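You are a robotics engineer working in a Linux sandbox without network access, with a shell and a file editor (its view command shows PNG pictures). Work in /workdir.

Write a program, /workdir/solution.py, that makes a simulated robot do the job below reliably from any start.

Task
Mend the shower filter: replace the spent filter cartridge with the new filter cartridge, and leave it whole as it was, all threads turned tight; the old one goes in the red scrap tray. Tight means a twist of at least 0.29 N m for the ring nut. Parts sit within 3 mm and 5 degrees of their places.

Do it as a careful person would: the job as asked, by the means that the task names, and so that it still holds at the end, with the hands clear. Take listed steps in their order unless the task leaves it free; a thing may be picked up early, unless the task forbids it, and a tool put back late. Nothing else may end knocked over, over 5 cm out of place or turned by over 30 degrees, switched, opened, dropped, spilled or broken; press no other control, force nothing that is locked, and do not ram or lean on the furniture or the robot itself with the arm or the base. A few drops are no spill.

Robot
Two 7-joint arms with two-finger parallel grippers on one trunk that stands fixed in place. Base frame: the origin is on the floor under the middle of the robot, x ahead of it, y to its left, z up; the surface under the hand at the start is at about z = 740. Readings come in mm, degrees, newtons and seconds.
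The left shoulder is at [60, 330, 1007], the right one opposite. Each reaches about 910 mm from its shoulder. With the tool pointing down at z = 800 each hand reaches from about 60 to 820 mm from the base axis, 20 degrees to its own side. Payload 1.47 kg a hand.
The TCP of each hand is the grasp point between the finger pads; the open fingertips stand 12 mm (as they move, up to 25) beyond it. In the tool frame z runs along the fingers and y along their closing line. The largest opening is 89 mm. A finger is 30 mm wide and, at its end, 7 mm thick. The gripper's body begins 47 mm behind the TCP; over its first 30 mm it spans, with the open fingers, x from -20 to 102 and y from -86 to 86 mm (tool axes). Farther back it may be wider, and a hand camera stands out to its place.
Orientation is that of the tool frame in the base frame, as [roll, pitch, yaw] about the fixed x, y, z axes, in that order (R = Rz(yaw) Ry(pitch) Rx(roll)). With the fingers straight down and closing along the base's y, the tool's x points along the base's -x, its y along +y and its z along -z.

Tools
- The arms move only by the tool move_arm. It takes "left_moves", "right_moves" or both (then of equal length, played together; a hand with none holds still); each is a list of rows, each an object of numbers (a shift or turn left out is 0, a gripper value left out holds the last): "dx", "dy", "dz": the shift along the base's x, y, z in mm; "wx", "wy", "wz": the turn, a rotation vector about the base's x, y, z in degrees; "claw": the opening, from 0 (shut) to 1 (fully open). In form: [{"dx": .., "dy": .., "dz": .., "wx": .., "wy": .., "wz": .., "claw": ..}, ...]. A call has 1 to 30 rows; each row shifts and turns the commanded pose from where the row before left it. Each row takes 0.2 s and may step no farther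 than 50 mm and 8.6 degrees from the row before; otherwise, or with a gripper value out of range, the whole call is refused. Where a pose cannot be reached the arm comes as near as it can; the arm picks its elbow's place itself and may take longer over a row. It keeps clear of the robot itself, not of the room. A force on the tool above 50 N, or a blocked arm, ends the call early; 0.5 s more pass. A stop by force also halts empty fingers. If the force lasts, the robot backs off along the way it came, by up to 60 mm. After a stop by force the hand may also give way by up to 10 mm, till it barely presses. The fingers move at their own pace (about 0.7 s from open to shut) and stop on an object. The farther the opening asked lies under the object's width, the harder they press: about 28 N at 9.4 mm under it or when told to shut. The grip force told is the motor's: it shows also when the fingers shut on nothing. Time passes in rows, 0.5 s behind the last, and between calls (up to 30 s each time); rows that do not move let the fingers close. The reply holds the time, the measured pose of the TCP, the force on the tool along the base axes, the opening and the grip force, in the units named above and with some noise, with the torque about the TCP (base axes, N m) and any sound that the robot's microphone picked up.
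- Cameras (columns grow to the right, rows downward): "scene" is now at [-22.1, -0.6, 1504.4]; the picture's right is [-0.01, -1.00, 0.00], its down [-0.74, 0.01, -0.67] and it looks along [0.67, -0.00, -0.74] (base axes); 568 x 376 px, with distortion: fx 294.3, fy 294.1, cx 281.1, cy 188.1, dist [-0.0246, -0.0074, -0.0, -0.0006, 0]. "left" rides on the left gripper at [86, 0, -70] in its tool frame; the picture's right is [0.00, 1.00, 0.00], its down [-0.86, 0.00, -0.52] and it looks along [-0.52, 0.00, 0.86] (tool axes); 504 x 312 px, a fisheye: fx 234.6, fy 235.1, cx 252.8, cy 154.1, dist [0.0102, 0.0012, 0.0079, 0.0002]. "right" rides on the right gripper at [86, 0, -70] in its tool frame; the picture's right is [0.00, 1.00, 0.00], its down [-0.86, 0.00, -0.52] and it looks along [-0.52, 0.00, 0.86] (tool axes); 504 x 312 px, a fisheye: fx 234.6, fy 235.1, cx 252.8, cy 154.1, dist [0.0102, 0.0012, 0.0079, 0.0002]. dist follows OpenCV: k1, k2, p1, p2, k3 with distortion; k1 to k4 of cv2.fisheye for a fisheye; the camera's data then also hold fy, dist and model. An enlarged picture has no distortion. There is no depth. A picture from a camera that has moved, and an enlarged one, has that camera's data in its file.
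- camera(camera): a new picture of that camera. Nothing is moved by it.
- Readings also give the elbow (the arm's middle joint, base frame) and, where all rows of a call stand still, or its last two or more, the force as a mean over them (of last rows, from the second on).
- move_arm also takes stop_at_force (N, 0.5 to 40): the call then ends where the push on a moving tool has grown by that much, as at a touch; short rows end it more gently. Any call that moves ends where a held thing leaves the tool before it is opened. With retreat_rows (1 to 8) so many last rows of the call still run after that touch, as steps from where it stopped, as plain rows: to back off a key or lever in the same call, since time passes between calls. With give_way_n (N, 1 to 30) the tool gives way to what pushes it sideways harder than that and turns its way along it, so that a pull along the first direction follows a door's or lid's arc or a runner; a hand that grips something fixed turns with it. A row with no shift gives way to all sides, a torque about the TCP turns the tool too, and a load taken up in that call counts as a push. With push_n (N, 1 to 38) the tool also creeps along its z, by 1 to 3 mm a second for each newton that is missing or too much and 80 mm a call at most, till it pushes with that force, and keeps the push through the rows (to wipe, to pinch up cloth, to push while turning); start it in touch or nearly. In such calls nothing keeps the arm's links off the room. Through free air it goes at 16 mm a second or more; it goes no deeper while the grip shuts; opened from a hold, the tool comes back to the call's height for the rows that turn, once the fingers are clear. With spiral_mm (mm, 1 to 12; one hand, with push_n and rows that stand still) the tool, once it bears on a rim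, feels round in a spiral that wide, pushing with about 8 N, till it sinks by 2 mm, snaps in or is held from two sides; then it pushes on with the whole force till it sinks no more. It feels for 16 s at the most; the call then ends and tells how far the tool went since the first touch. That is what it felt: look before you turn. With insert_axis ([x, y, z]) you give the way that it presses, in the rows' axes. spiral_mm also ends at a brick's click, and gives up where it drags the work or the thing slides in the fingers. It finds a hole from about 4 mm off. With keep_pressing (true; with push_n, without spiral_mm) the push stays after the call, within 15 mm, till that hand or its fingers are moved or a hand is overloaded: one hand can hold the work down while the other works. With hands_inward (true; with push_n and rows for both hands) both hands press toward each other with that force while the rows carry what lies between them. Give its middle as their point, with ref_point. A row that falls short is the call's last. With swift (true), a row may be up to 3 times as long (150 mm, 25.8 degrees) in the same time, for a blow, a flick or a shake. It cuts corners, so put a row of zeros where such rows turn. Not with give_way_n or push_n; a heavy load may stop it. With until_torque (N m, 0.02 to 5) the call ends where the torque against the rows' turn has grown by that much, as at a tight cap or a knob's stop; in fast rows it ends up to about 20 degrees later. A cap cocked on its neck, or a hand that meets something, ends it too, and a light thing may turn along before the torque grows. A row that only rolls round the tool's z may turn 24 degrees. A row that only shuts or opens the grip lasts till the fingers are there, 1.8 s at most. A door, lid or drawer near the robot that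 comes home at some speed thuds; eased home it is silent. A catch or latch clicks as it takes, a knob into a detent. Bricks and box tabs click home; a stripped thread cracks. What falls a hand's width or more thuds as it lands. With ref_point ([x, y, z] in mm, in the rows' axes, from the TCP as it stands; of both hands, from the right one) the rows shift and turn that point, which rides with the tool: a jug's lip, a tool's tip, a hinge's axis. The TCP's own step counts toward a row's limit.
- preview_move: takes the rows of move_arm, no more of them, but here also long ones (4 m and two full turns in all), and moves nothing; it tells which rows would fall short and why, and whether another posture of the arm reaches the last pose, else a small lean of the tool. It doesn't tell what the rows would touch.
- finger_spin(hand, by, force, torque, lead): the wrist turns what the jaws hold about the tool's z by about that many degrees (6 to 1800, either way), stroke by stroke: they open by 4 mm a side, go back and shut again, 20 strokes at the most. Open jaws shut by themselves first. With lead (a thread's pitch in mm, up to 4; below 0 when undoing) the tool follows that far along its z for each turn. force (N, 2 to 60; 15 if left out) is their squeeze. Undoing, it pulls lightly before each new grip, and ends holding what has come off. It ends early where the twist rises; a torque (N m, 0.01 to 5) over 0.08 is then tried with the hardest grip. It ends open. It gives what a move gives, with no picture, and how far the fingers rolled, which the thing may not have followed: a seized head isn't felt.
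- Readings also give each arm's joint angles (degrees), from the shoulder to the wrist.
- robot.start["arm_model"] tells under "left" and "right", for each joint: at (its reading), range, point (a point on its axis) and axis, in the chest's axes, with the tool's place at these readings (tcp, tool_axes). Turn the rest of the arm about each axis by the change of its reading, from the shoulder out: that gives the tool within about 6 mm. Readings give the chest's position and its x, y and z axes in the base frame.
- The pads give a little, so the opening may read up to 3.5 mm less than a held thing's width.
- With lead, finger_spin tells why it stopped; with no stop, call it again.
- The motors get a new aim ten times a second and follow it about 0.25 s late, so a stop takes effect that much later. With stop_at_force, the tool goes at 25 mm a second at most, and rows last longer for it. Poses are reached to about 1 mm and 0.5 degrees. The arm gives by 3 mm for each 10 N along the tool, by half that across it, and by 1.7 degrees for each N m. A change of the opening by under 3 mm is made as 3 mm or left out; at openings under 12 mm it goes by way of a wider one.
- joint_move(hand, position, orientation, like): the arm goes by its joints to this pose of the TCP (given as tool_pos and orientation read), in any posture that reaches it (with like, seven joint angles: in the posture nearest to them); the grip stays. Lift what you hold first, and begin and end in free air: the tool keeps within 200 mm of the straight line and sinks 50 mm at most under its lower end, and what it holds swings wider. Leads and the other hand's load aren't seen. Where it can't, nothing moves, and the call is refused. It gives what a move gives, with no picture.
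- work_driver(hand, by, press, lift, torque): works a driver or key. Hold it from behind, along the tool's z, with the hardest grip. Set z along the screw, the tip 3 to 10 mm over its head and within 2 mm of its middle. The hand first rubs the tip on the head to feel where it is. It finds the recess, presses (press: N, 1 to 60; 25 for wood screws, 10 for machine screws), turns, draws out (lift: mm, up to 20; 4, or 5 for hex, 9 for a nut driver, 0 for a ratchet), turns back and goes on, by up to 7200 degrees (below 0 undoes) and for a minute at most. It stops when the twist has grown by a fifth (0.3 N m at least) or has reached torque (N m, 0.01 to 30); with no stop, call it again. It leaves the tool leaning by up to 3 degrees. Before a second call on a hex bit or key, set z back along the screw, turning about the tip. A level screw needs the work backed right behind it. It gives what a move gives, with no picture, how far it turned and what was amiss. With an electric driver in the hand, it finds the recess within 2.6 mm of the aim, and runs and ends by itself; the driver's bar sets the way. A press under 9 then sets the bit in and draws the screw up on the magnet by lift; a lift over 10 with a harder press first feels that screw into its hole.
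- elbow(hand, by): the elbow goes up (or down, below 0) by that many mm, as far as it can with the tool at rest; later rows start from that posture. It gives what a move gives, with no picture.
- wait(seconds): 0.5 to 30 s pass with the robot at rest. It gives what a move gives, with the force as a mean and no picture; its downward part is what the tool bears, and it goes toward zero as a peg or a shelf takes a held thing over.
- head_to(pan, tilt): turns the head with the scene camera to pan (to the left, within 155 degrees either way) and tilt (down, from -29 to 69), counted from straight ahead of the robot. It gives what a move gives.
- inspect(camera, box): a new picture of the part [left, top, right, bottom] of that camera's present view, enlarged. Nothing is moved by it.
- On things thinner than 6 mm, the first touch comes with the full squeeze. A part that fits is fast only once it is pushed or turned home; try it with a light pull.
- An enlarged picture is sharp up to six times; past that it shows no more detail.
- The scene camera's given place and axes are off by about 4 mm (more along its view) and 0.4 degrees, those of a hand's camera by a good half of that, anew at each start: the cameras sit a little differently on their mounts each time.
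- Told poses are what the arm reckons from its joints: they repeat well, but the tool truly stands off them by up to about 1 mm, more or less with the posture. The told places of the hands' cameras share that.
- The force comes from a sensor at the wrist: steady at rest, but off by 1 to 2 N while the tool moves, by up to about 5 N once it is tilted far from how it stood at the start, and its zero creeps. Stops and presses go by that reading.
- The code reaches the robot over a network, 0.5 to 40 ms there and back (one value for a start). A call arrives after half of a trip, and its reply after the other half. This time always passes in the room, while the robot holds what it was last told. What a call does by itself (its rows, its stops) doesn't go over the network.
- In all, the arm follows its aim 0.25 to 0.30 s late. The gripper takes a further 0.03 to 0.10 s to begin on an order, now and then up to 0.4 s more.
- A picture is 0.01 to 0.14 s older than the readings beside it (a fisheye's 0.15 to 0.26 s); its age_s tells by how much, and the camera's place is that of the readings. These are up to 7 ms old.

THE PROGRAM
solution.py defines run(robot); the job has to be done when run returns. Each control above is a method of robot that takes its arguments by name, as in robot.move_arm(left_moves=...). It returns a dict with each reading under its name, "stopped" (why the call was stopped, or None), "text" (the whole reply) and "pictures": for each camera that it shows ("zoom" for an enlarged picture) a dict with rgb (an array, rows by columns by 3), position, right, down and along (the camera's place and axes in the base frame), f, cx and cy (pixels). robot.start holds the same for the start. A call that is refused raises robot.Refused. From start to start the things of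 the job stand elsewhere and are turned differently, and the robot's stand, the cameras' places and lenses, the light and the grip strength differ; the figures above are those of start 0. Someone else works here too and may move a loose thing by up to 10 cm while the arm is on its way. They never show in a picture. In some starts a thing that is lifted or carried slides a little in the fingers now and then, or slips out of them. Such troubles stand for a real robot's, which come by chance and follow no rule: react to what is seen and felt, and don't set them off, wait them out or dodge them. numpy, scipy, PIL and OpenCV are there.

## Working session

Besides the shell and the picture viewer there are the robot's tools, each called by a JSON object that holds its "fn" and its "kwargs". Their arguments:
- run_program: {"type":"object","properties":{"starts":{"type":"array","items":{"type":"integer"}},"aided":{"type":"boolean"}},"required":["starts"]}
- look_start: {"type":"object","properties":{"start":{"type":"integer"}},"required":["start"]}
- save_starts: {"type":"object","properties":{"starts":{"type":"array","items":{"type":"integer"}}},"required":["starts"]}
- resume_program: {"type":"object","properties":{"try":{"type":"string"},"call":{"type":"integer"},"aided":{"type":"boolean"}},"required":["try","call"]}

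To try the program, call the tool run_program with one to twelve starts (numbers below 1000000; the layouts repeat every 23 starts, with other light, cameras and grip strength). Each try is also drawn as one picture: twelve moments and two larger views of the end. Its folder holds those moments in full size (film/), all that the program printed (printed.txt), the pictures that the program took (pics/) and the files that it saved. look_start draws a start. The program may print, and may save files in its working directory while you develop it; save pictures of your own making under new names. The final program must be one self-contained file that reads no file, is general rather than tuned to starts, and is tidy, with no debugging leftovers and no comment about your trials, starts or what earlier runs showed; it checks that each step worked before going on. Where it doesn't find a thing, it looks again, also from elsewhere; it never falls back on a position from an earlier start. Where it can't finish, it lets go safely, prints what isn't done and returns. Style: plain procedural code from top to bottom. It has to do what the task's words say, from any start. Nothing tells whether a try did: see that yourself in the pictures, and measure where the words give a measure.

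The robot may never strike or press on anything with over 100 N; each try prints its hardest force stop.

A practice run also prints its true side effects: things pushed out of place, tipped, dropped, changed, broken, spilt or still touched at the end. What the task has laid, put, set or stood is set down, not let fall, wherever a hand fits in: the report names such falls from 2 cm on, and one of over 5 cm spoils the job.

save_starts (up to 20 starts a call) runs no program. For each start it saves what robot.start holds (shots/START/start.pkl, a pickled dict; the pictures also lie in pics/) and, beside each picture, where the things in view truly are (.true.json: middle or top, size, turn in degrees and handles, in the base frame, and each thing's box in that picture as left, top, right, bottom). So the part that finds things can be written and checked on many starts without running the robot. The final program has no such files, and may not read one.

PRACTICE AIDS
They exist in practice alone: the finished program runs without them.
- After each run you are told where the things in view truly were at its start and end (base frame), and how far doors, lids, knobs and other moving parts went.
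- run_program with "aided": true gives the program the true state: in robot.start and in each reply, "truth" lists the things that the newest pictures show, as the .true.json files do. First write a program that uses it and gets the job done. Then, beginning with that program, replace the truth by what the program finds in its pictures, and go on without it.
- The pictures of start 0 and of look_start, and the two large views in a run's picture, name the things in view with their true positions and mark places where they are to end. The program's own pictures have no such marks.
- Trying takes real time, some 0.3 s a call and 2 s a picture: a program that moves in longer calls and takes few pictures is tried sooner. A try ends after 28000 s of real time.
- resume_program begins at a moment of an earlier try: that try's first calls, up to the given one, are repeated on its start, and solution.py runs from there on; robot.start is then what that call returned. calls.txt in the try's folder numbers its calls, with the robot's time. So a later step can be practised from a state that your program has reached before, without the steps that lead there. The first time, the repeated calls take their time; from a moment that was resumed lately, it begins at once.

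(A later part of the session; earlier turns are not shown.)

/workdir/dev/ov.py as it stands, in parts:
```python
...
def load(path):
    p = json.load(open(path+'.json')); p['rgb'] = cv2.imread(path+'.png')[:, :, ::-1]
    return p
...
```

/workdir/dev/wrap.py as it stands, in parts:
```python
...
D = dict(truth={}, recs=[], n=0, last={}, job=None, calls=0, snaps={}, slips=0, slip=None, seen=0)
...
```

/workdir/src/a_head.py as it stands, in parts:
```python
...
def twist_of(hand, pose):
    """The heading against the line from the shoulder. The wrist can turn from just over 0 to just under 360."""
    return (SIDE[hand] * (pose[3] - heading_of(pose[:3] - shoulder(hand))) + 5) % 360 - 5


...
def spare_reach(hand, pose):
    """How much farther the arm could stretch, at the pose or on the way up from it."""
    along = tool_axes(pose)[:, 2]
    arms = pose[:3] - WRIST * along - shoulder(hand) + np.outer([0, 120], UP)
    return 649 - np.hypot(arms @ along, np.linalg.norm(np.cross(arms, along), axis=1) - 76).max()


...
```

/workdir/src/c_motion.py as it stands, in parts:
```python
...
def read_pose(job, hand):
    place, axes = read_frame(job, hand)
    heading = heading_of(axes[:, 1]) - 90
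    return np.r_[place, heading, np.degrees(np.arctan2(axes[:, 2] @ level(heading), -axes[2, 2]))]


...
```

{"fn": "run_program", "kwargs": {"starts": [3013,3014,3015,3016,3017,3018,3019,3020,3021,3022,3023,3024]}}

```text
start 3013: the program ran to its end; ended at 1169 s after 657 calls; force stops 0; side effects: none; picture: runs/077_start3013/film.png
truly, at the start (base frame, mm): new filter cartridge middle [541.0, -120.0, 776.0], turned -98.0 degrees; strainer ring middle [658.0, -100.0, 862.0], turned -90.0 degrees; clear filter dome middle [658.0, -100.0, 832.0], turned -90.0 degrees; ring nut middle [658.0, -100.0, 785.0], turned -90.0 degrees; spent filter cartridge middle [658.0, -100.0, 829.0], turned -90.0 degrees; scrap top [698.0, 160.0, 744.0], turned -90.0 degrees
truly, at the end (base frame, mm): new filter cartridge middle [658.0, -100.0, 829.0], turned -101.0 degrees; strainer ring middle [658.0, -99.0, 862.0], turned -90.0 degrees; clear filter dome middle [658.0, -99.0, 832.0], turned -90.0 degrees; ring nut middle [658.0, -100.0, 785.0], turned -80.0 degrees; spent filter cartridge middle [698.0, 162.0, 780.0], turned -69.0 degrees; scrap top [698.0, 160.0, 744.0], turned -90.0 degrees
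Done: the cartridge is replaced and the ring nut is tight.

start 3014: the program ran to its end; ended at 1265 s after 694 calls; force stops 0; side effects: none; picture: runs/077_start3014/film.png
truly, at the start (base frame, mm): new filter cartridge middle [584.0, -243.0, 776.0], turned -133.0 degrees; strainer ring middle [658.0, -50.0, 862.0], turned -90.0 degrees; clear filter dome middle [658.0, -50.0, 832.0], turned -90.0 degrees; ring nut middle [658.0, -50.0, 785.0], turned -90.0 degrees; spent filter cartridge middle [658.0, -50.0, 829.0], turned -90.0 degrees; scrap top [698.0, 210.0, 744.0], turned -90.0 degrees
truly, at the end (base frame, mm): new filter cartridge middle [658.0, -49.0, 829.0], turned -117.0 degrees; strainer ring middle [658.0, -49.0, 862.0], turned -65.0 degrees; clear filter dome middle [658.0, -49.0, 832.0], turned -85.0 degrees; ring nut middle [658.0, -50.0, 785.0], turned -22.0 degrees; spent filter cartridge middle [699.0, 210.0, 780.0], turned -68.0 degrees; scrap top [698.0, 210.0, 744.0], turned -90.0 degrees
Done: the cartridge is replaced and the ring nut is tight.

start 3015: the program ran to its end; ended at 1445 s after 850 calls; force stops 0; side effects: none; picture: runs/077_start3015/film.png
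truly, at the start (base frame, mm): new filter cartridge middle [683.0, -28.0, 776.0], turned -20.0 degrees; strainer ring middle [708.0, 100.0, 862.0], turned -90.0 degrees; clear filter dome middle [708.0, 100.0, 832.0], turned -90.0 degrees; ring nut middle [708.0, 100.0, 785.0], turned -90.0 degrees; spent filter cartridge middle [708.0, 100.0, 829.0], turned -90.0 degrees; scrap top [748.0, 360.0, 744.0], turned -90.0 degrees
truly, at the end (base frame, mm): new filter cartridge middle [707.0, 100.0, 829.0], turned -9.0 degrees; strainer ring middle [707.0, 100.0, 862.0], turned -52.0 degrees; clear filter dome middle [708.0, 100.0, 832.0], turned -90.0 degrees; ring nut middle [708.0, 100.0, 785.0], turned -29.0 degrees; spent filter cartridge middle [748.0, 363.0, 780.0], turned -71.0 degrees; scrap top [748.0, 360.0, 744.0], turned -90.0 degrees
Setback: the strainer ring slipped out of the fingers.
Done: the cartridge is replaced and the ring nut is tight.

start 3016: the program ran to its end; ended at 361 s after 223 calls; force stops 0; side effects: none; picture: runs/077_start3016/film.png
truly, at the start (base frame, mm): new filter cartridge middle [694.0, -258.0, 776.0], turned -10.0 degrees; strainer ring middle [658.0, -100.0, 862.0], turned -90.0 degrees; clear filter dome middle [658.0, -100.0, 832.0], turned -90.0 degrees; ring nut middle [658.0, -100.0, 785.0], turned -90.0 degrees; spent filter cartridge middle [658.0, -100.0, 829.0], turned -90.0 degrees; scrap top [698.0, 160.0, 744.0], turned -90.0 degrees
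truly, at the end (base frame, mm): new filter cartridge middle [694.0, -258.0, 776.0], turned -10.0 degrees; strainer ring middle [658.0, -100.0, 862.0], turned -90.0 degrees; clear filter dome middle [658.0, -100.0, 832.0], turned -90.0 degrees; ring nut middle [658.0, -100.0, 792.0], turned 1.0 degrees; spent filter cartridge middle [658.0, -100.0, 829.0], turned -90.0 degrees; scrap top [698.0, 160.0, 744.0], turned -90.0 degrees; shower filter leaflet middle [924.0, -87.0, 873.0], turned -96.0 degrees; red scrap tray middle [698.0, 160.0, 752.0], turned -90.0 degrees
Setback: the right hand did not get there (out of reach).
Setback: the right hand did not get there (out of reach).
Setback: the right hand did not get there (out of reach).
Setback: the right hand did not get there (out of reach).
Setback: the right hand did not get there (out of reach).
Setback: the right hand did not get there (out of reach).
Setback: the right hand did not get there (out of reach).
Setback: the right hand did not get there (out of reach).
Setback: the right hand did not get there (out of reach).
Setback: the right hand did not get there (out of reach).
Setback: the right hand did not get there (out of reach).
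Setback: the right hand did not get there (out of reach).
Setback: the right hand did not get there (out of reach).
Setback: the right hand did not get there (out of reach).
Setback: the right hand did not get there (out of reach).
Setback: the right hand did not get there (out of reach).
Setback: the right hand did not get there (out of reach).
Setback: the right hand did not get there (out of reach).
Setback: the right hand did not get there (out of reach).
Setback: the right hand did not get there (out of reach).
Setback: the right hand did not get there (out of reach).
Setback: the right hand did not get there (out of reach).
Setback: the right hand did not get there (out of reach).
Setback: the right hand did not get there (out of reach).
Setback: the right hand did not get there (out of reach).
Not done: the new cartridge is not in its place; the spent cartridge is not in the scrap tray; the ring nut is not tight.

start 3017: the program ran to its end; ended at 1137 s after 641 calls; force stops 0; side effects: none; picture: runs/077_start3017/film.png
truly, at the start (base frame, mm): new filter cartridge middle [753.0, -70.0, 776.0], turned 124.0 degrees; strainer ring middle [658.0, 100.0, 862.0], turned -90.0 degrees; clear filter dome middle [658.0, 100.0, 832.0], turned -90.0 degrees; ring nut middle [658.0, 100.0, 785.0], turned -90.0 degrees; spent filter cartridge middle [658.0, 100.0, 829.0], turned -90.0 degrees; scrap top [698.0, 360.0, 744.0], turned -90.0 degrees
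truly, at the end (base frame, mm): new filter cartridge middle [658.0, 100.0, 829.0], turned 138.0 degrees; strainer ring middle [658.0, 100.0, 862.0], turned -88.0 degrees; clear filter dome middle [658.0, 100.0, 832.0], turned -90.0 degrees; ring nut middle [658.0, 100.0, 785.0], turned -79.0 degrees; spent filter cartridge middle [698.0, 362.0, 780.0], turned -66.0 degrees; scrap top [698.0, 360.0, 744.0], turned -90.0 degrees
Done: the cartridge is replaced and the ring nut is tight.

start 3018: the program ran to its end; ended at 1237 s after 677 calls; force stops 0; side effects: none; picture: runs/077_start3018/film.png
truly, at the start (base frame, mm): new filter cartridge middle [619.0, -207.0, 776.0], turned -156.0 degrees; strainer ring middle [658.0, 0.0, 862.0], turned -90.0 degrees; clear filter dome middle [658.0, 0.0, 832.0], turned -90.0 degrees; ring nut middle [658.0, 0.0, 785.0], turned -90.0 degrees; spent filter cartridge middle [658.0, 0.0, 829.0], turned -90.0 degrees; scrap top [698.0, 260.0, 744.0], turned -90.0 degrees; red scrap tray middle [698.0, 260.0, 752.0], turned -90.0 degrees
truly, at the end (base frame, mm): new filter cartridge middle [658.0, 1.0, 829.0], turned -139.0 degrees; strainer ring middle [658.0, 1.0, 862.0], turned -90.0 degrees; clear filter dome middle [659.0, 0.0, 832.0], turned -91.0 degrees; ring nut middle [658.0, 0.0, 785.0], turned -34.0 degrees; spent filter cartridge middle [700.0, 264.0, 780.0], turned -66.0 degrees; scrap top [698.0, 260.0, 744.0], turned -90.0 degrees
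Done: the cartridge is replaced and the ring nut is tight.

start 3019: the program ran to its end; ended at 1170 s after 660 calls; force stops 0; side effects: none; picture: runs/077_start3019/film.png
truly, at the start (base frame, mm): new filter cartridge middle [548.0, -92.0, 776.0], turned 82.0 degrees; strainer ring middle [658.0, 100.0, 862.0], turned -90.0 degrees; clear filter dome middle [658.0, 100.0, 832.0], turned -90.0 degrees; ring nut middle [658.0, 100.0, 785.0], turned -90.0 degrees; spent filter cartridge middle [658.0, 100.0, 829.0], turned -90.0 degrees; scrap top [698.0, 360.0, 744.0], turned -90.0 degrees
truly, at the end (base frame, mm): new filter cartridge middle [658.0, 100.0, 829.0], turned 102.0 degrees; strainer ring middle [658.0, 99.0, 862.0], turned -89.0 degrees; clear filter dome middle [658.0, 100.0, 832.0], turned -92.0 degrees; ring nut middle [658.0, 100.0, 785.0], turned -15.0 degrees; spent filter cartridge middle [697.0, 362.0, 780.0], turned -76.0 degrees; scrap top [698.0, 360.0, 744.0], turned -90.0 degrees
Done: the cartridge is replaced and the ring nut is tight.

start 3020: the program ran to its end; ended at 1310 s after 727 calls; force stops 1, the hardest at 50 N; side effects: none; picture: runs/077_start3020/film.png
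truly, at the start (base frame, mm): new filter cartridge middle [820.0, -86.0, 776.0], turned -18.0 degrees; strainer ring middle [708.0, -150.0, 862.0], turned -90.0 degrees; clear filter dome middle [708.0, -150.0, 832.0], turned -90.0 degrees; ring nut middle [708.0, -150.0, 785.0], turned -90.0 degrees; spent filter cartridge middle [708.0, -150.0, 829.0], turned -90.0 degrees; scrap top [748.0, 110.0, 744.0], turned -90.0 degrees
truly, at the end (base frame, mm): new filter cartridge middle [707.0, -149.0, 829.0], turned -18.0 degrees; strainer ring middle [707.0, -149.0, 862.0], turned -84.0 degrees; clear filter dome middle [708.0, -149.0, 832.0], turned -94.0 degrees; ring nut middle [708.0, -150.0, 785.0], turned 9.0 degrees; spent filter cartridge middle [749.0, 112.0, 780.0], turned -63.0 degrees; scrap top [748.0, 110.0, 744.0], turned -90.0 degrees
Done: the cartridge is replaced and the ring nut is tight.

start 3021: the program ran to its end; ended at 1311 s after 754 calls; force stops 0; side effects: none; picture: runs/077_start3021/film.png
truly, at the start (base frame, mm): new filter cartridge middle [737.0, -17.0, 776.0], turned 3.0 degrees; strainer ring middle [658.0, 100.0, 862.0], turned -90.0 degrees; clear filter dome middle [658.0, 100.0, 832.0], turned -90.0 degrees; ring nut middle [658.0, 100.0, 785.0], turned -90.0 degrees; spent filter cartridge middle [658.0, 100.0, 829.0], turned -90.0 degrees; scrap top [698.0, 360.0, 744.0], turned -90.0 degrees
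truly, at the end (base frame, mm): new filter cartridge middle [657.0, 100.0, 829.0], turned 19.0 degrees; strainer ring middle [657.0, 100.0, 862.0], turned -75.0 degrees; clear filter dome middle [659.0, 100.0, 832.0], turned -91.0 degrees; ring nut middle [658.0, 100.0, 785.0], turned -95.0 degrees; spent filter cartridge middle [700.0, 361.0, 780.0], turned -66.0 degrees; scrap top [698.0, 360.0, 744.0], turned -90.0 degrees
Setback: the strainer ring is not between the fingers.
Done: the cartridge is replaced and the ring nut is tight.

start 3022: the program ran to its end; ended at 1227 s after 715 calls; force stops 0; side effects: none; picture: runs/077_start3022/film.png
truly, at the start (base frame, mm): new filter cartridge middle [687.0, 210.0, 776.0], turned -121.0 degrees; strainer ring middle [708.0, 100.0, 862.0], turned -90.0 degrees; clear filter dome middle [708.0, 100.0, 832.0], turned -90.0 degrees; ring nut middle [708.0, 100.0, 785.0], turned -90.0 degrees; spent filter cartridge middle [708.0, 100.0, 829.0], turned -90.0 degrees; scrap top [748.0, 360.0, 744.0], turned -90.0 degrees
truly, at the end (base frame, mm): new filter cartridge middle [708.0, 100.0, 829.0], turned -130.0 degrees; strainer ring middle [708.0, 100.0, 862.0], turned -91.0 degrees; clear filter dome middle [708.0, 101.0, 832.0], turned -110.0 degrees; ring nut middle [708.0, 100.0, 785.0], turned -88.0 degrees; spent filter cartridge middle [750.0, 360.0, 780.0], turned -78.0 degrees; scrap top [748.0, 360.0, 744.0], turned -90.0 degrees
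Done: the cartridge is replaced and the ring nut is tight.

start 3023: the program ran to its end; ended at 1221 s after 678 calls; force stops 0; side effects: none; picture: runs/077_start3023/film.png
truly, at the start (base frame, mm): new filter cartridge middle [587.0, -195.0, 776.0], turned 10.0 degrees; strainer ring middle [658.0, -100.0, 862.0], turned -90.0 degrees; clear filter dome middle [658.0, -100.0, 832.0], turned -90.0 degrees; ring nut middle [658.0, -100.0, 785.0], turned -90.0 degrees; spent filter cartridge middle [658.0, -100.0, 829.0], turned -90.0 degrees; scrap top [698.0, 160.0, 744.0], turned -90.0 degrees
truly, at the end (base frame, mm): new filter cartridge middle [659.0, -100.0, 829.0], turned 15.0 degrees; strainer ring middle [658.0, -100.0, 862.0], turned -91.0 degrees; clear filter dome middle [658.0, -100.0, 832.0], turned -91.0 degrees; ring nut middle [658.0, -100.0, 785.0], turned -73.0 degrees; spent filter cartridge middle [698.0, 161.0, 780.0], turned -72.0 degrees; scrap top [698.0, 160.0, 744.0], turned -90.0 degrees
Done: the cartridge is replaced and the ring nut is tight.

start 3024: the program ran to its end; ended at 1225 s after 693 calls; force stops 0; side effects: none; picture: runs/077_start3024/film.png
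truly, at the start (base frame, mm): new filter cartridge middle [560.0, 57.0, 776.0], turned 28.0 degrees; strainer ring middle [658.0, 100.0, 862.0], turned -90.0 degrees; clear filter dome middle [658.0, 100.0, 832.0], turned -90.0 degrees; ring nut middle [658.0, 100.0, 785.0], turned -90.0 degrees; spent filter cartridge middle [658.0, 100.0, 829.0], turned -90.0 degrees; scrap top [698.0, 360.0, 744.0], turned -90.0 degrees
truly, at the end (base frame, mm): new filter cartridge middle [658.0, 100.0, 829.0], turned 15.0 degrees; strainer ring middle [657.0, 99.0, 862.0], turned -84.0 degrees; clear filter dome middle [658.0, 100.0, 832.0], turned -80.0 degrees; ring nut middle [658.0, 100.0, 785.0], turned -15.0 degrees; spent filter cartridge middle [699.0, 363.0, 780.0], turned -55.0 degrees; scrap top [698.0, 360.0, 744.0], turned -90.0 degrees
Setback: the strainer ring slipped out of the fingers.
Done: the cartridge is replaced and the ring nut is tight.
```

View /workdir/runs/077_start3016/film.png

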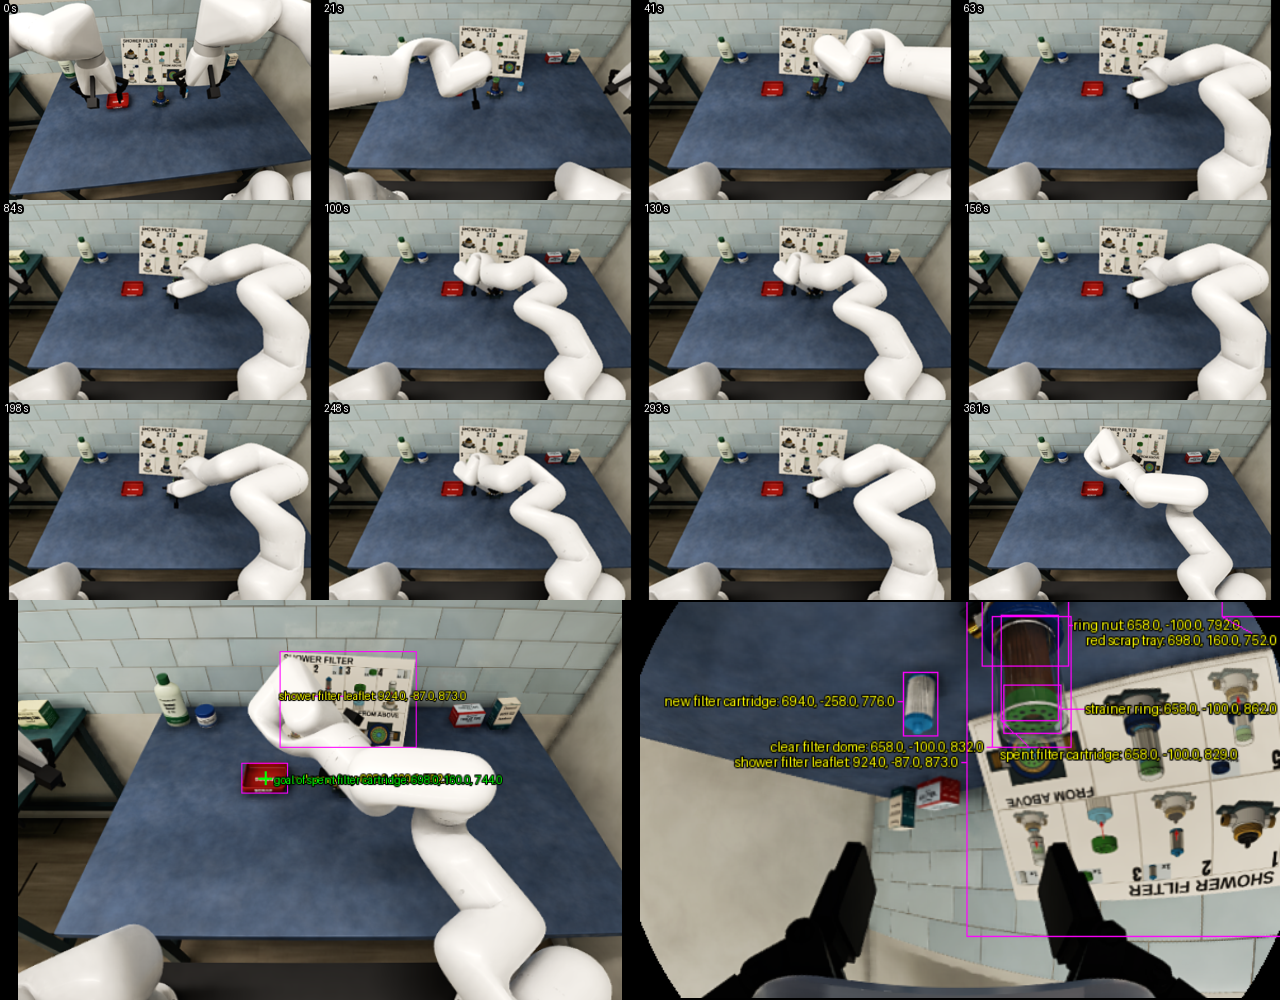

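```bash
cd /workdir && sed -n 180,230p runs/077_start3016/calls.txt; cat dev/build.py; ls dev
```

```text
180 309.2 s move_arm
181 310.1 s move_arm
182 311.5 s move_arm
183 314.2 s move_arm
184 315.4 s move_arm
185 317.3 s move_arm
186 320.1 s move_arm
187 321.0 s move_arm
188 322.4 s move_arm
189 325.1 s move_arm
190 326.2 s move_arm
191 327.8 s move_arm
192 330.5 s move_arm
193 331.4 s move_arm
194 332.8 s move_arm
195 335.5 s move_arm
196 336.7 s move_arm
197 338.4 s move_arm
198 340.3 s move_arm
199 342.1 s move_arm
200 343.7 s move_arm
201 344.8 s move_arm
202 345.6 s move_arm
203 346.3 s move_arm
204 347.0 s move_arm
205 347.8 s move_arm
206 348.5 s move_arm
207 349.3 s move_arm
208 350.0 s move_arm
209 350.8 s move_arm
210 351.5 s move_arm
211 352.2 s move_arm
212 353.0 s move_arm
213 353.7 s move_arm
214 354.5 s move_arm
215 355.2 s move_arm
216 356.0 s move_arm
217 356.7 s move_arm
218 357.4 s move_arm
219 358.2 s move_arm
220 358.9 s move_arm
221 359.7 s move_arm
222 360.4 s move_arm
223 361.2 s move_arm
"""build.py final | build.py dev [extra code or file] [run call]"""
import sys, os, glob, pickle, base64, zlib, ast
os.chdir('/workdir')
s = ''.join(open(f).read() for f in sorted(glob.glob('src/*.py')))
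print(len(s.split('\n')), 'lines')
if sys.argv[1] != 'final':
    extra = sys.argv[2] if len(sys.argv) > 2 else ''
    if extra.endswith('.py'): extra = open('dev/'+extra).read()
    snap = None
    if len(sys.argv) > 3:
        snaps = pickle.load(open('runs/%s/snaps.pkl' % sys.argv[3], 'rb'))
        snap = int(sys.argv[4]), base64.b64encode(zlib.compress(pickle.dumps(snaps[int(sys.argv[4])]))).decode()
    s += '\nEXTRA = %r\nSNAP = %r\n' % (extra, snap) + open('dev/wrap.py').read()
ast.parse(s); open('solution.py', 'w').write(s)
build.py
cover.py
cover2.py
data.py
e1.py
e10.py
e11.py
e12.py
e13.py
e14.py
e15.py
e16.py
e17.py
e18.py
e19.py
e2.py
e20.py
e21.py
e22.py
e23.py
e24.py
e25.py
e26.py
e27.py
e28.py
e3.py
e30.py
e31.py
e32.py
e33.py
e34.py
e35.py
e36.py
e4.py
e5.py
e6.py
e60.py
e61.py
e62.py
e63.pkl
e63.py
e64.py
e65.py
e66.py
e67.py
e68.pkl
e68.py
e69.py
e7.py
e70.py
e71.py
e8.py
e9.py
ed.py
ev.py
evi.py
evt.py
final_v1.py
final_v2.py
final_v3.py
final_v4.py
fl.py
kin.py
lay.py
lib0.py
ov.py
p10.py
p11.py
p12.py
p13.py
p14.py
p15.py
p16.py
p17.py
p18.py
p19.py
p20.py
p21.py
p22.py
p8.py
p9.py
pl.py
prof.py
sl.py
sol.py
src_bak1
src_bak2
src_bak3
src_bak4
src_bak5
t_held.py
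t_held.txt
t_slide.py
t_table.py
v1.py
vision_old.py
vt.py
why.py
wrap.py
x_break.py
x_chat.py
x_cover.py
x_far.py
x_into.py
x_low.py
x_near.py
x_nip.py
x_stage.py
```

```bash
cd /workdir && cat dev/wrap.py && cat dev/kin.py && cat > solution.py <<'EOF'
def run(robot):
    print(robot.start['text'][:2500])
    r = robot.preview_move(right_moves=[{'dz': 30}, {'dx': -50}, {'wz': 20}])
    print(r['text'][:1500])
    for by in (100, 100):
        r = robot.elbow(hand='right', by=by)
        print(r['text'][:300], r['right_joint angles'], r['right_elbow'])
EOF
```

```text
# ---- practice wrapper
import sys, traceback, pickle, time, base64, copy, zlib
np.set_printoptions(precision=1, suppress=True, linewidth=200)
NAMES = dict(old='spent filter cartridge', new='new filter cartridge', strainer='strainer ring', dome='clear filter dome', nut='ring nut')
D = dict(truth={}, recs=[], n=0, last={}, job=None, calls=0, snaps={}, slips=0, slip=None, seen=0)
SLIP = dict(p=0, most=0, names=NAMES)
def _note(r):
    t = r.get('truth') or []
    t = t['things'] if isinstance(t, dict) else t
    D['last'] = {x['name']: x for x in t}
    D['truth'].update(D['last'])
def _vs(name, foot, axis):
    t = D['last'].get(NAMES[name])
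    if not t: return ''
    return '| true %s tilt %s' % (t['centre'], t['tilt']) + ('' if foot is None else ' err %s' % (middle_of(name, foot, axis)-t['centre']))
class Spy:
    def __init__(s, robot): s.r = robot; s.start = robot.start; s.Refused = robot.Refused
    def inspect(s, **k):
        D['calls'] += 1
        r = s.r.inspect(**k); _note(r); D['n'] += 1
        job = D['job']; cam = k['camera']
        D['recs'].append(dict(n=D['n'], camera=cam, truth=D['last'], t=job['reply']['time_s'], error=job['mounts'][cam]['error'].copy(), gain=job['mounts'][cam]['gain'], point=D['point'],
            frame=None if cam == 'scene' else read_frame(job, cam), width=None if cam == 'scene' else read_width(job, cam), held=job['held'] and dict(job['held']),
            parts={k: dict(v) for k, v in job['parts'].items()}, filter=job['filter'].copy()))
        return r
    def move_arm(s, **k):
        h = 'left' if 'left_moves' in k else 'right'; rows = k[h+'_moves']; job = D['job']
        if D['slip'] is not None and job['held'] and len(k) == 1 and len(rows) > 6:
            i = int(D['slip']*(len(rows)-4)); D['slip'] = None; D['slips'] += 1; w = job['held']['width']
            rows = [dict(x) for x in rows[:i+3]]; rows[i]['claw'] = (w+10)/89
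            rr = s.r.move_arm(**{h+'_moves': rows}); D['calls'] += 1
            print('   MADE SLIP'); return dict(rr, stopped='the held thing left the tool')
        D['calls'] += 1
        r = s.r.move_arm(**k)
        extra = [l for l in r['text'].split('\n') if not l.startswith(('left_','right_','time_s','chest','head pan','left joints','right joints','stops so far')) and 'as was asked' not in l]
        if extra: print('      t=%.0f'%r['time_s'], h, r[h+'_tool_pos'], 'F', r[h+'_wrist_force'], [e[:110] for e in extra])
        return r
    def __getattr__(s, k):
        f = getattr(s.r, k)
        def g(**kw):
            r = f(**kw); D['calls'] += 1
            if r['stopped']: print('      ', k, r['stopped'])
            return r
        return g
_mounts, _zoom = camera_mounts, zoom
def camera_mounts(job):
    D['job'] = job
    return _mounts(job)
def zoom(job, camera, point, radius):
    D['point'] = point
    return _zoom(job, camera, point, radius)
def _logged(f, show=lambda *a: ''):
    def g(job, *a, **k):
        print('%s t=%.0f' % (f.__name__, job['reply']['time_s']), show(job, *a))
        return f(job, *a, **k)
    return g
pick_up = _logged(pick_up, lambda job, n, h, p, hold: f'{n} {h} {p} twist {twist_of(h,p):.0f} hold {hold}')
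lower = _logged(lower, lambda job, h, p, s: f'{p} twist {twist_of(h,p):.0f} now {read_pose(job,h)} held {job["held"]["foot"]} {job["held"]["rider"]}')
let_go = _logged(let_go, lambda job, h: f'{read_pose(job,h)}')
put_aside = _logged(put_aside)
_ps = plan_shove
def plan_shove(job, n):
    p = _ps(job, n); print('shove', n, p); return p
unscrew = _logged(unscrew, lambda job, h, a, b: f'{h} {a:.0f} {b:.0f}')
screw_on = _logged(screw_on, lambda job, h, a, b: f'{h} {a:.0f} {b:.0f}')
nip_up = _logged(nip_up, lambda job, *a: f"{job['parts']['nut']['foot']}")
_sd = set_down
def set_down(job, *a):
    if D['slips'] < SLIP['most'] and job['held']['name'] in SLIP['names'] and D['rng'].random() < SLIP['p']: D['slip'] = SLIP.get('at', D['rng'].random())
    try: return _sd(job, *a)
    finally: D['slip'] = None
_rt = read_twist
def read_twist(job, hand):
    v = _rt(job, hand); print('   twist %.2f at %.1f' % (v, read_pose(job, hand)[3])); return v
_measure, _recognise, _identify, _stock = measure, recognise, identify, take_stock
def recognise(*a):
    out = _recognise(*a); D['seen'] = out[0]; return out
def measure(job, hand, name, foot, axis, *a, **k):
    out = _measure(job, hand, name, foot, axis, *a, **k)
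    D['recs'][-1].update(name=name, foot=foot, axis=axis, out=out, args=a)
    print('   #%d %s %s seen %.2f' % (D['n'], hand[0], name, D['seen']), 'None' if out is None else '%s tilt %.1f moved %s' % (out[0], tilt_of(out[1]), out[0]-foot), _vs(name, *(out or (None, None))))
    return out
def identify(job, pic, name, hint):
    out = _identify(job, pic, name, hint); D['recs'][-1].update(ident=name, hint=hint, out=out[1:], seen=out[0])
    print('   #%d %s ident %s at %s seen %.2f %s tilt %.0f head %.0f' % (D['n'], D['recs'][-1]['camera'][0], name, hint.round(), out[0], out[1], tilt_of(out[2]), heading_of(out[2])), _vs(name, *out[1:]))
    return out
def take_stock(job):
    D['snaps'][D['calls']] = copy.deepcopy({k: v for k, v in job.items() if k not in ('robot', 'reply')})
    print('== stock call %d t=%.0f' % (D['calls'], job['reply']['time_s']), job['thread'])
    _stock(job); print('   tray', job['tray'], D['truth'].get('scrap', {}).get('top', ''), {k: v['at'] for k, v in job['parts'].items()})
_mf = measure_filter
def measure_filter(job):
    print('rough filter', job['filter']); _mf(job)
    print('filter', job['filter'], 'errors', *[job['mounts'][c]['error'] for c in ('left', 'right', 'scene')])
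_work = work
def work(job):
    D['rng'] = np.random.default_rng(int(abs(job['reply']['left_tool_pos'][0])*10)+SLIP.get('seed', 0))
    return _work(job)
exec(EXTRA)
_run = run
def run(robot):
    out = sys.stdout; sys.stdout = open('log.txt', 'w'); t0 = time.process_time()
    _note(robot.start)
    try:
        if SNAP:
            D['calls'] = SNAP[0]
            D['job'] = job = dict(pickle.loads(zlib.decompress(base64.b64decode(SNAP[1]))), robot=Spy(robot), reply=robot.start); job['setbacks'] = 0
            work(job); report(job)
        else: _run(Spy(robot))
    except BaseException as e: traceback.print_exc(file=sys.stdout); print('EXC', repr(e), file=out)
    pickle.dump(D['recs'], open('recs.pkl', 'wb')); pickle.dump(D['snaps'], open('snaps.pkl', 'wb'))
    sys.stdout.close(); sys.stdout = out
    for line in open('log.txt'):
        if line.startswith(('Setback', 'Done', 'Not done', '   MADE')): print(line.strip()[:100])
    print('END t=%.0f cpu=%.0f made slips=%d' % (D['job']['reply']['time_s'], time.process_time()-t0, D['slips']))
import numpy as np, pickle
from scipy.spatial.transform import Rotation as Rot
from lib0 import down, uvec
st = pickle.load(open('/workdir/shots/0/start.pkl','rb'))
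def rot(a, t):
    K = np.array([[0,-a[2],a[1]],[a[2],0,-a[0]],[-a[1],a[0],0]])
    return np.eye(3)+np.sin(t)*K+(1-np.cos(t))*K@K
def fk(h, q):
    m = st['arm_model'][h]; R = np.eye(3); t = np.array([0,0,1007.]); P=[]; A=[]
    for p, a, d in zip(m['point'], m['axis'], np.radians(np.array(q)-m['at'])):
        p = np.array(p); a = np.array(a)/np.linalg.norm(a)
        P.append(R@p+t); A.append(R@a)
        Q = rot(a, d); t = t+R@(p-Q@p); R = R@Q
    return R@m['tcp']+t, R@np.array(m['tool_axes']).T, np.array(P), np.array(A)
def ik(h, p, R, q0, q3=0, it=60):
    q = np.array(q0, float); q[2] = q3; free=[0,1,3,4,5,6]; Rm = R.as_matrix()
    for i in range(it):
        x, M, P, A = fk(h, q)
        e = np.r_[(p-x)/300, Rot.from_matrix(Rm@M.T).as_rotvec()]
        if np.linalg.norm(e) < 1e-4: return (q+180)%360-180
        J = np.c_[np.cross(A, x-P)/300, A].T[:, free]
        dq = J.T@np.linalg.solve(J@J.T+1e-4*np.eye(6), e)
        q[free] += np.degrees(dq*min(1, .4/np.abs(dq).max()))
    return None
if __name__ == '__main__':
    np.set_printoptions(precision=0, suppress=True, linewidth=150)
    print(fk('right',[2.5, 65.8, -1.2, 56.8, -124.3, -56.9, -104.9])[0])
    for h, C in (('right',[658,-100]),('right',[708,100]),('left',[658,100])):
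      for q3 in (0,-40):
        print(h, C, q3)
        for az in range(-60,100,20):
            if h=='left': az=-az
            p = np.array([*C,799.])-8*uvec(az); R = down(az,45)
            a = ik(h,p,R,[20,40,0,100,10,40,-150],q3)
            if a is None: print(az,None); continue
            b = ik(h,p,R,[a[0],a[1],a[2],a[3],a[4]+180,-a[5],a[6]+180],q3)
            print(az,a,b)
```

{"fn": "resume_program", "kwargs": {"try": "077_start3016", "call": 199}}

```text
start 3016: the program ran to its end; ended at 344 s after 3 calls; force stops 0; side effects: none; picture: runs/078_start3016/film.png
truly, at the start (base frame, mm): new filter cartridge middle [694.0, -258.0, 776.0], turned -10.0 degrees; strainer ring middle [658.0, -100.0, 862.0], turned -90.0 degrees; clear filter dome middle [658.0, -100.0, 832.0], turned -90.0 degrees; ring nut middle [658.0, -100.0, 785.0], turned -90.0 degrees; spent filter cartridge middle [658.0, -100.0, 829.0], turned -90.0 degrees; scrap top [698.0, 160.0, 744.0], turned -90.0 degrees
truly, at the end (base frame, mm): new filter cartridge middle [694.0, -258.0, 776.0], turned -10.0 degrees; strainer ring middle [658.0, -100.0, 862.0], turned -90.0 degrees; clear filter dome middle [658.0, -100.0, 832.0], turned -90.0 degrees; ring nut middle [658.0, -100.0, 792.0], turned 1.0 degrees; spent filter cartridge middle [658.0, -100.0, 829.0], turned -90.0 degrees; scrap top [698.0, 160.0, 744.0], turned -90.0 degrees; shower filter leaflet middle [924.0, -87.0, 873.0], turned -96.0 degrees; red scrap tray middle [698.0, 160.0, 752.0], turned -90.0 degrees
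time_s: 342.1
left_tool_pos: [345.7, 494.9, 1061.9]
left_orientation: [180.0, 0.1, -105.0]
left_wrist_force: [0.8, 0.0, 0.6]
left_ft_torque: [0.0, 0.12, 0.0]
left_gripper_width: 88.8
left_gripper_force: 0.0
left_joint angles: [-28.9, -29.1, -0.8, 128.6, -0.5, 80.5, -134.5]
left_elbow: [-25.0, 284.0, 1288.1]
right_tool_pos: [649.6, -95.4, 901.6]
right_orientation: [179.5, 45.6, 139.6]
right_wrist_force: [-0.7, -1.1, 2.8]
right_ft_torque: [0.29, 0.12, 0.14]
right_gripper_width: 74.8
right_gripper_force: 0.1
right_joint angles: [46.9, 88.6, -123.9, 27.4, -99.7, -83.4, 60.1]
right_elbow: [291.1, -146.1, 1044.1]
right hand out of reach, approached as far as the arm can: row 6 (row 6: the arm is stretched; short by 18.0 mm and 0.0 degrees)
right joints allow a turn about the tool's z of: [120.0, -240.0]
chest position: [-0.1, 0.0, 1007.0]
chest axes: [[1.0, 0.0, 0.0], [0.0, 1.0, 0.0], [0.0, 0.0, 1.0]]
head pan, tilt: [0.0, 50.0]
right hand would fall short: row 1 (row 1: the arm is stretched; short by 20.0 mm and 0.0 degrees; another posture of the arm reaches the last pose)
time_s: 342.9
left_tool_pos: [345.7, 495.0, 1061.9]
left_orientation: [180.0, 0.1, -105.0]
left_wrist_force: [0.8, -0.1, 0.6]
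left_ft_torque: [0.0, 0.12, 0.0]
left_gripper_width: 88.8
left_gripper_force: 0.0
left_joint angles: [-28.9, -29.1, -0.8, 128.6, -0.5, 80.5, -134.5]
left_elbow: [-25.0, 284.0 [46.8, 88.5, -123.9, 27.2, -99.7, -83.5, 60.2] [292.1, -147.0, 1044.1]
time_s: 343.8
left_tool_pos: [345.7, 495.0, 1061.9]
left_orientation: [180.0, 0.1, -105.0]
left_wrist_force: [0.8, 0.0, 0.5]
left_ft_torque: [0.0, 0.12, 0.0]
left_gripper_width: 88.8
left_gripper_force: 0.1
left_joint angles: [-28.9, -29.1, -0.8, 128.6, -0.5, 80.5, -134.5]
left_elbow: [-25.0, 284.0, [46.8, 88.5, -123.9, 27.2, -99.7, -83.5, 60.2] [292.1, -147.0, 1044.1]
```

```bash
cd /workdir && cat > dev/x_elbow.py <<'EOF'
_swing = swing
def swing(job, hand, end, *a, **k):
    _swing(job, hand, end, *a, **k)
    r = job['reply']
    print('   swing %s to %.0f twist %.0f' % (hand, end, twist_of(hand, read_pose(job, hand))), r[hand+'_joint angles'], r[hand+'_elbow'])
EOF
cat > solution.py <<'EOF'
def run(robot):
    r = robot.start
    print(r['right_tool_pos'], r['right_orientation'], r['right_gripper_width'], r['right_joint angles'], r['right_elbow'])
    for by in (20, 40, 100, 100):
        r = robot.elbow(hand='right', by=by)
        print(r['time_s'], r['stopped'], r['right_tool_pos'], r['right_orientation'], r['right_joint angles'], r['right_elbow'], [l for l in r['text'].split('\n') if not l.startswith(('left_','right_','time_s','chest','head pan'))])
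EOF
sed -n 20,60p runs/077_start3016/calls.txt | tr '\n' ';'; sed -n 140,160p runs/077_start3016/calls.txt | tr '\n' ';'
```

```text
20 32.9 s move_arm;21 32.9 s inspect;22 35.7 s move_arm;23 35.7 s inspect;24 38.3 s move_arm;25 38.3 s inspect;26 41.3 s move_arm;27 43.3 s joint_move;28 43.3 s inspect;29 43.4 s inspect;30 43.5 s inspect;31 44.0 s inspect;32 44.5 s inspect;33 46.9 s joint_move;34 52.0 s move_arm;35 53.2 s move_arm;36 56.7 s move_arm;37 57.6 s move_arm;38 59.0 s move_arm;39 61.7 s move_arm;40 62.8 s move_arm;41 64.4 s move_arm;42 67.1 s move_arm;43 68.0 s move_arm;44 69.4 s move_arm;45 72.1 s move_arm;46 73.2 s move_arm;47 74.8 s move_arm;48 77.5 s move_arm;49 78.5 s move_arm;50 79.8 s move_arm;51 82.5 s move_arm;52 83.7 s move_arm;53 85.7 s move_arm;54 88.4 s move_arm;55 89.3 s move_arm;56 90.8 s move_arm;57 93.6 s move_arm;58 94.7 s move_arm;59 96.3 s move_arm;60 99.0 s move_arm;140 237.1 s move_arm;141 239.8 s move_arm;142 241.0 s move_arm;143 242.5 s move_arm;144 245.3 s move_arm;145 246.2 s move_arm;146 247.5 s move_arm;147 250.3 s move_arm;148 251.4 s move_arm;149 252.9 s move_arm;150 255.7 s move_arm;151 256.6 s move_arm;152 257.9 s move_arm;153 260.7 s move_arm;154 261.8 s move_arm;155 263.4 s move_arm;156 266.2 s move_arm;157 267.2 s move_arm;158 268.3 s move_arm;159 271.1 s move_arm;160 272.2 s move_arm;
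```

{"fn": "resume_program", "kwargs": {"try": "077_start3016", "call": 156}}

```text
start 3016: the program ran to its end; ended at 270 s after 4 calls; force stops 0; side effects: none; picture: runs/079_start3016/film.png
truly, at the start (base frame, mm): new filter cartridge middle [694.0, -258.0, 776.0], turned -10.0 degrees; strainer ring middle [658.0, -100.0, 862.0], turned -90.0 degrees; clear filter dome middle [658.0, -100.0, 832.0], turned -90.0 degrees; ring nut middle [658.0, -100.0, 785.0], turned -90.0 degrees; spent filter cartridge middle [658.0, -100.0, 829.0], turned -90.0 degrees; scrap top [698.0, 160.0, 744.0], turned -90.0 degrees
truly, at the end (base frame, mm): new filter cartridge middle [694.0, -258.0, 776.0], turned -10.0 degrees; clear filter dome middle [658.0, -100.0, 832.0], turned -90.0 degrees; ring nut middle [658.0, -100.0, 790.0], turned -126.0 degrees; spent filter cartridge middle [658.0, -100.0, 829.0], turned -90.0 degrees; scrap top [698.0, 160.0, 744.0], turned -90.0 degrees; shower filter leaflet middle [924.0, -87.0, 873.0], turned -96.0 degrees; red scrap tray middle [698.0, 160.0, 752.0], turned -90.0 degrees
[655.4, -91.8, 811.5] [-179.9, 45.2, 108.1] 75.3 [43.4, 57.0, -12.9, 65.3, -33.0, 76.2, -59.9] [267.1, -151.1, 1124.1]
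267.1 None [655.5, -91.7, 811.8] [-179.9, 45.2, 108.1] [43.4, 56.9, -13.0, 65.3, -33.0, 76.2, -59.9] [267.1, -151.1, 1124.1] []
267.9 None [655.5, -91.7, 811.8] [-179.9, 45.2, 108.1] [43.4, 56.9, -13.0, 65.3, -33.0, 76.2, -59.9] [267.1, -151.1, 1124.1] ['right hand out of reach, approached as far as the arm can: row 1']
268.8 None [655.5, -91.7, 811.8] [-179.9, 45.2, 108.1] [43.4, 56.9, -13.0, 65.3, -33.0, 76.2, -59.9] [267.1, -151.1, 1124.1] ['right hand out of reach, approached as far as the arm can: row 1']
269.6 None [655.5, -91.7, 811.8] [-179.9, 45.2, 108.1] [43.4, 56.9, -13.0, 65.3, -33.0, 76.2, -59.9] [267.1, -151.1, 1124.1] ['right hand out of reach, approached as far as the arm can: row 1']
```

```bash
cd /workdir && cat > dev/x_elbow.py <<'EOF'
_play = play
def play(job, hand, rows, **k):
    try: return _play(job, hand, rows, **k)
    finally:
        r = job['reply']; p = read_pose(job, hand)
        if len(rows) > 3: print('   J', D['calls'], hand[0], p, 'twist %.0f spare %.0f' % (twist_of(hand, p), spare_reach(hand, p)), r[hand+'_joint angles'])
EOF
cat > dev/x_e1.py <<'EOF'
EOF
cat dev/x_elbow.py > dev/x_e1.py; cat >> dev/x_e1.py <<'EOF'
_wn = work_nut
def work_nut(job, a):
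    try: _wn(job, a)
    except RuntimeError as e: print('Setback', e)
    raise SystemExit
EOF
python3 dev/build.py dev x_e1.py; python3 - <<'EOF'
import pickle
st = pickle.load(open('/workdir/shots/0/start.pkl','rb'))
for h in ('left','right'):
    m=st['arm_model'][h]
    for k in m: print(h,k,m[k])
EOF
```

```text
1419 lines
left at [39.57, -16.71, -3.86, 106.0, -1.1, 90.64, -144.16]
left range [[-175.0, 175.0], [-116.0, 118.0], [-175.0, 175.0], [-3.0, 181.0], [-175.0, 175.0], [-95.0, 178.0], [-175.0, 175.0]]
left point [[60.0, 330.0, 0.0], [60.0, 330.0, 0.0], [-4.9, 383.7, 280.6], [36.0, 354.4, 295.7], [313.7, 155.6, 377.2], [313.7, 155.6, 377.2], [375.3, 111.0, 280.2]]
left axis [[0.0, 0.0, -1.0], [0.637, 0.7709, 0.0], [0.2216, -0.1831, -0.9578], [0.5859, 0.8102, -0.0193], [-0.8104, 0.5858, -0.0117], [0.5858, 0.8105, -0.0001], [-0.0004, 0.0005, 1.0]]
left slides [False, False, False, False, False, False, False]
left tcp [375.4, 110.9, 130.4]
left tool_axes [[-1.0, 0.0003, -0.0004], [0.0003, 1.0, -0.0005], [0.0004, -0.0005, -1.0]]
right at [63.72, -35.46, -24.75, 118.97, -14.09, 93.81, -137.83]
right range [[-175.0, 175.0], [-116.0, 118.0], [-175.0, 175.0], [-3.0, 181.0], [-175.0, 175.0], [-95.0, 178.0], [-175.0, 175.0]]
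right point [[60.0, -330.0, 0.0], [60.0, -330.0, 0.0], [-15.3, -482.4, 238.6], [21.6, -457.3, 266.3], [283.8, -245.2, 364.1], [283.8, -245.2, 364.1], [340.1, -194.2, 267.1]]
right axis [[0.0, 0.0, 1.0], [-0.8967, 0.4427, 0.0], [-0.2568, -0.5202, 0.8145], [-0.6633, 0.7078, 0.2429], [0.7393, 0.67, 0.0665], [-0.6715, 0.741, 0.0001], [-0.0001, 0.0, -1.0]]
right slides [False, False, False, False, False, False, False]
right tcp [340.1, -194.2, 117.3]
right tool_axes [[-1.0, -0.0003, 0.0001], [-0.0003, 1.0, 0.0], [-0.0001, 0.0, -1.0]]
```

{"fn": "run_program", "kwargs": {"starts": [3016], "aided": true}}

```text
start 3016: the program ran to its end; ended at 407 s after 232 calls; force stops 0; side effects: none; picture: runs/080_start3016/film.png
truly, at the start (base frame, mm): new filter cartridge middle [694.0, -258.0, 776.0], turned -10.0 degrees; strainer ring middle [658.0, -100.0, 862.0], turned -90.0 degrees; clear filter dome middle [658.0, -100.0, 832.0], turned -90.0 degrees; ring nut middle [658.0, -100.0, 785.0], turned -90.0 degrees; spent filter cartridge middle [658.0, -100.0, 829.0], turned -90.0 degrees; scrap top [698.0, 160.0, 744.0], turned -90.0 degrees
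truly, at the end (base frame, mm): new filter cartridge middle [694.0, -258.0, 776.0], turned -10.0 degrees; strainer ring middle [658.0, -100.0, 862.0], turned -90.0 degrees; clear filter dome middle [658.0, -100.0, 832.0], turned -93.0 degrees; ring nut middle [658.0, -100.0, 793.0], turned -6.0 degrees; spent filter cartridge middle [658.0, -100.0, 829.0], turned -90.0 degrees; scrap top [698.0, 160.0, 744.0], turned -90.0 degrees; shower filter leaflet middle [924.0, -87.0, 873.0], turned -96.0 degrees; red scrap tray middle [698.0, 160.0, 752.0], turned -90.0 degrees
EXC SystemExit()
END t=407 cpu=3 made slips=0
```

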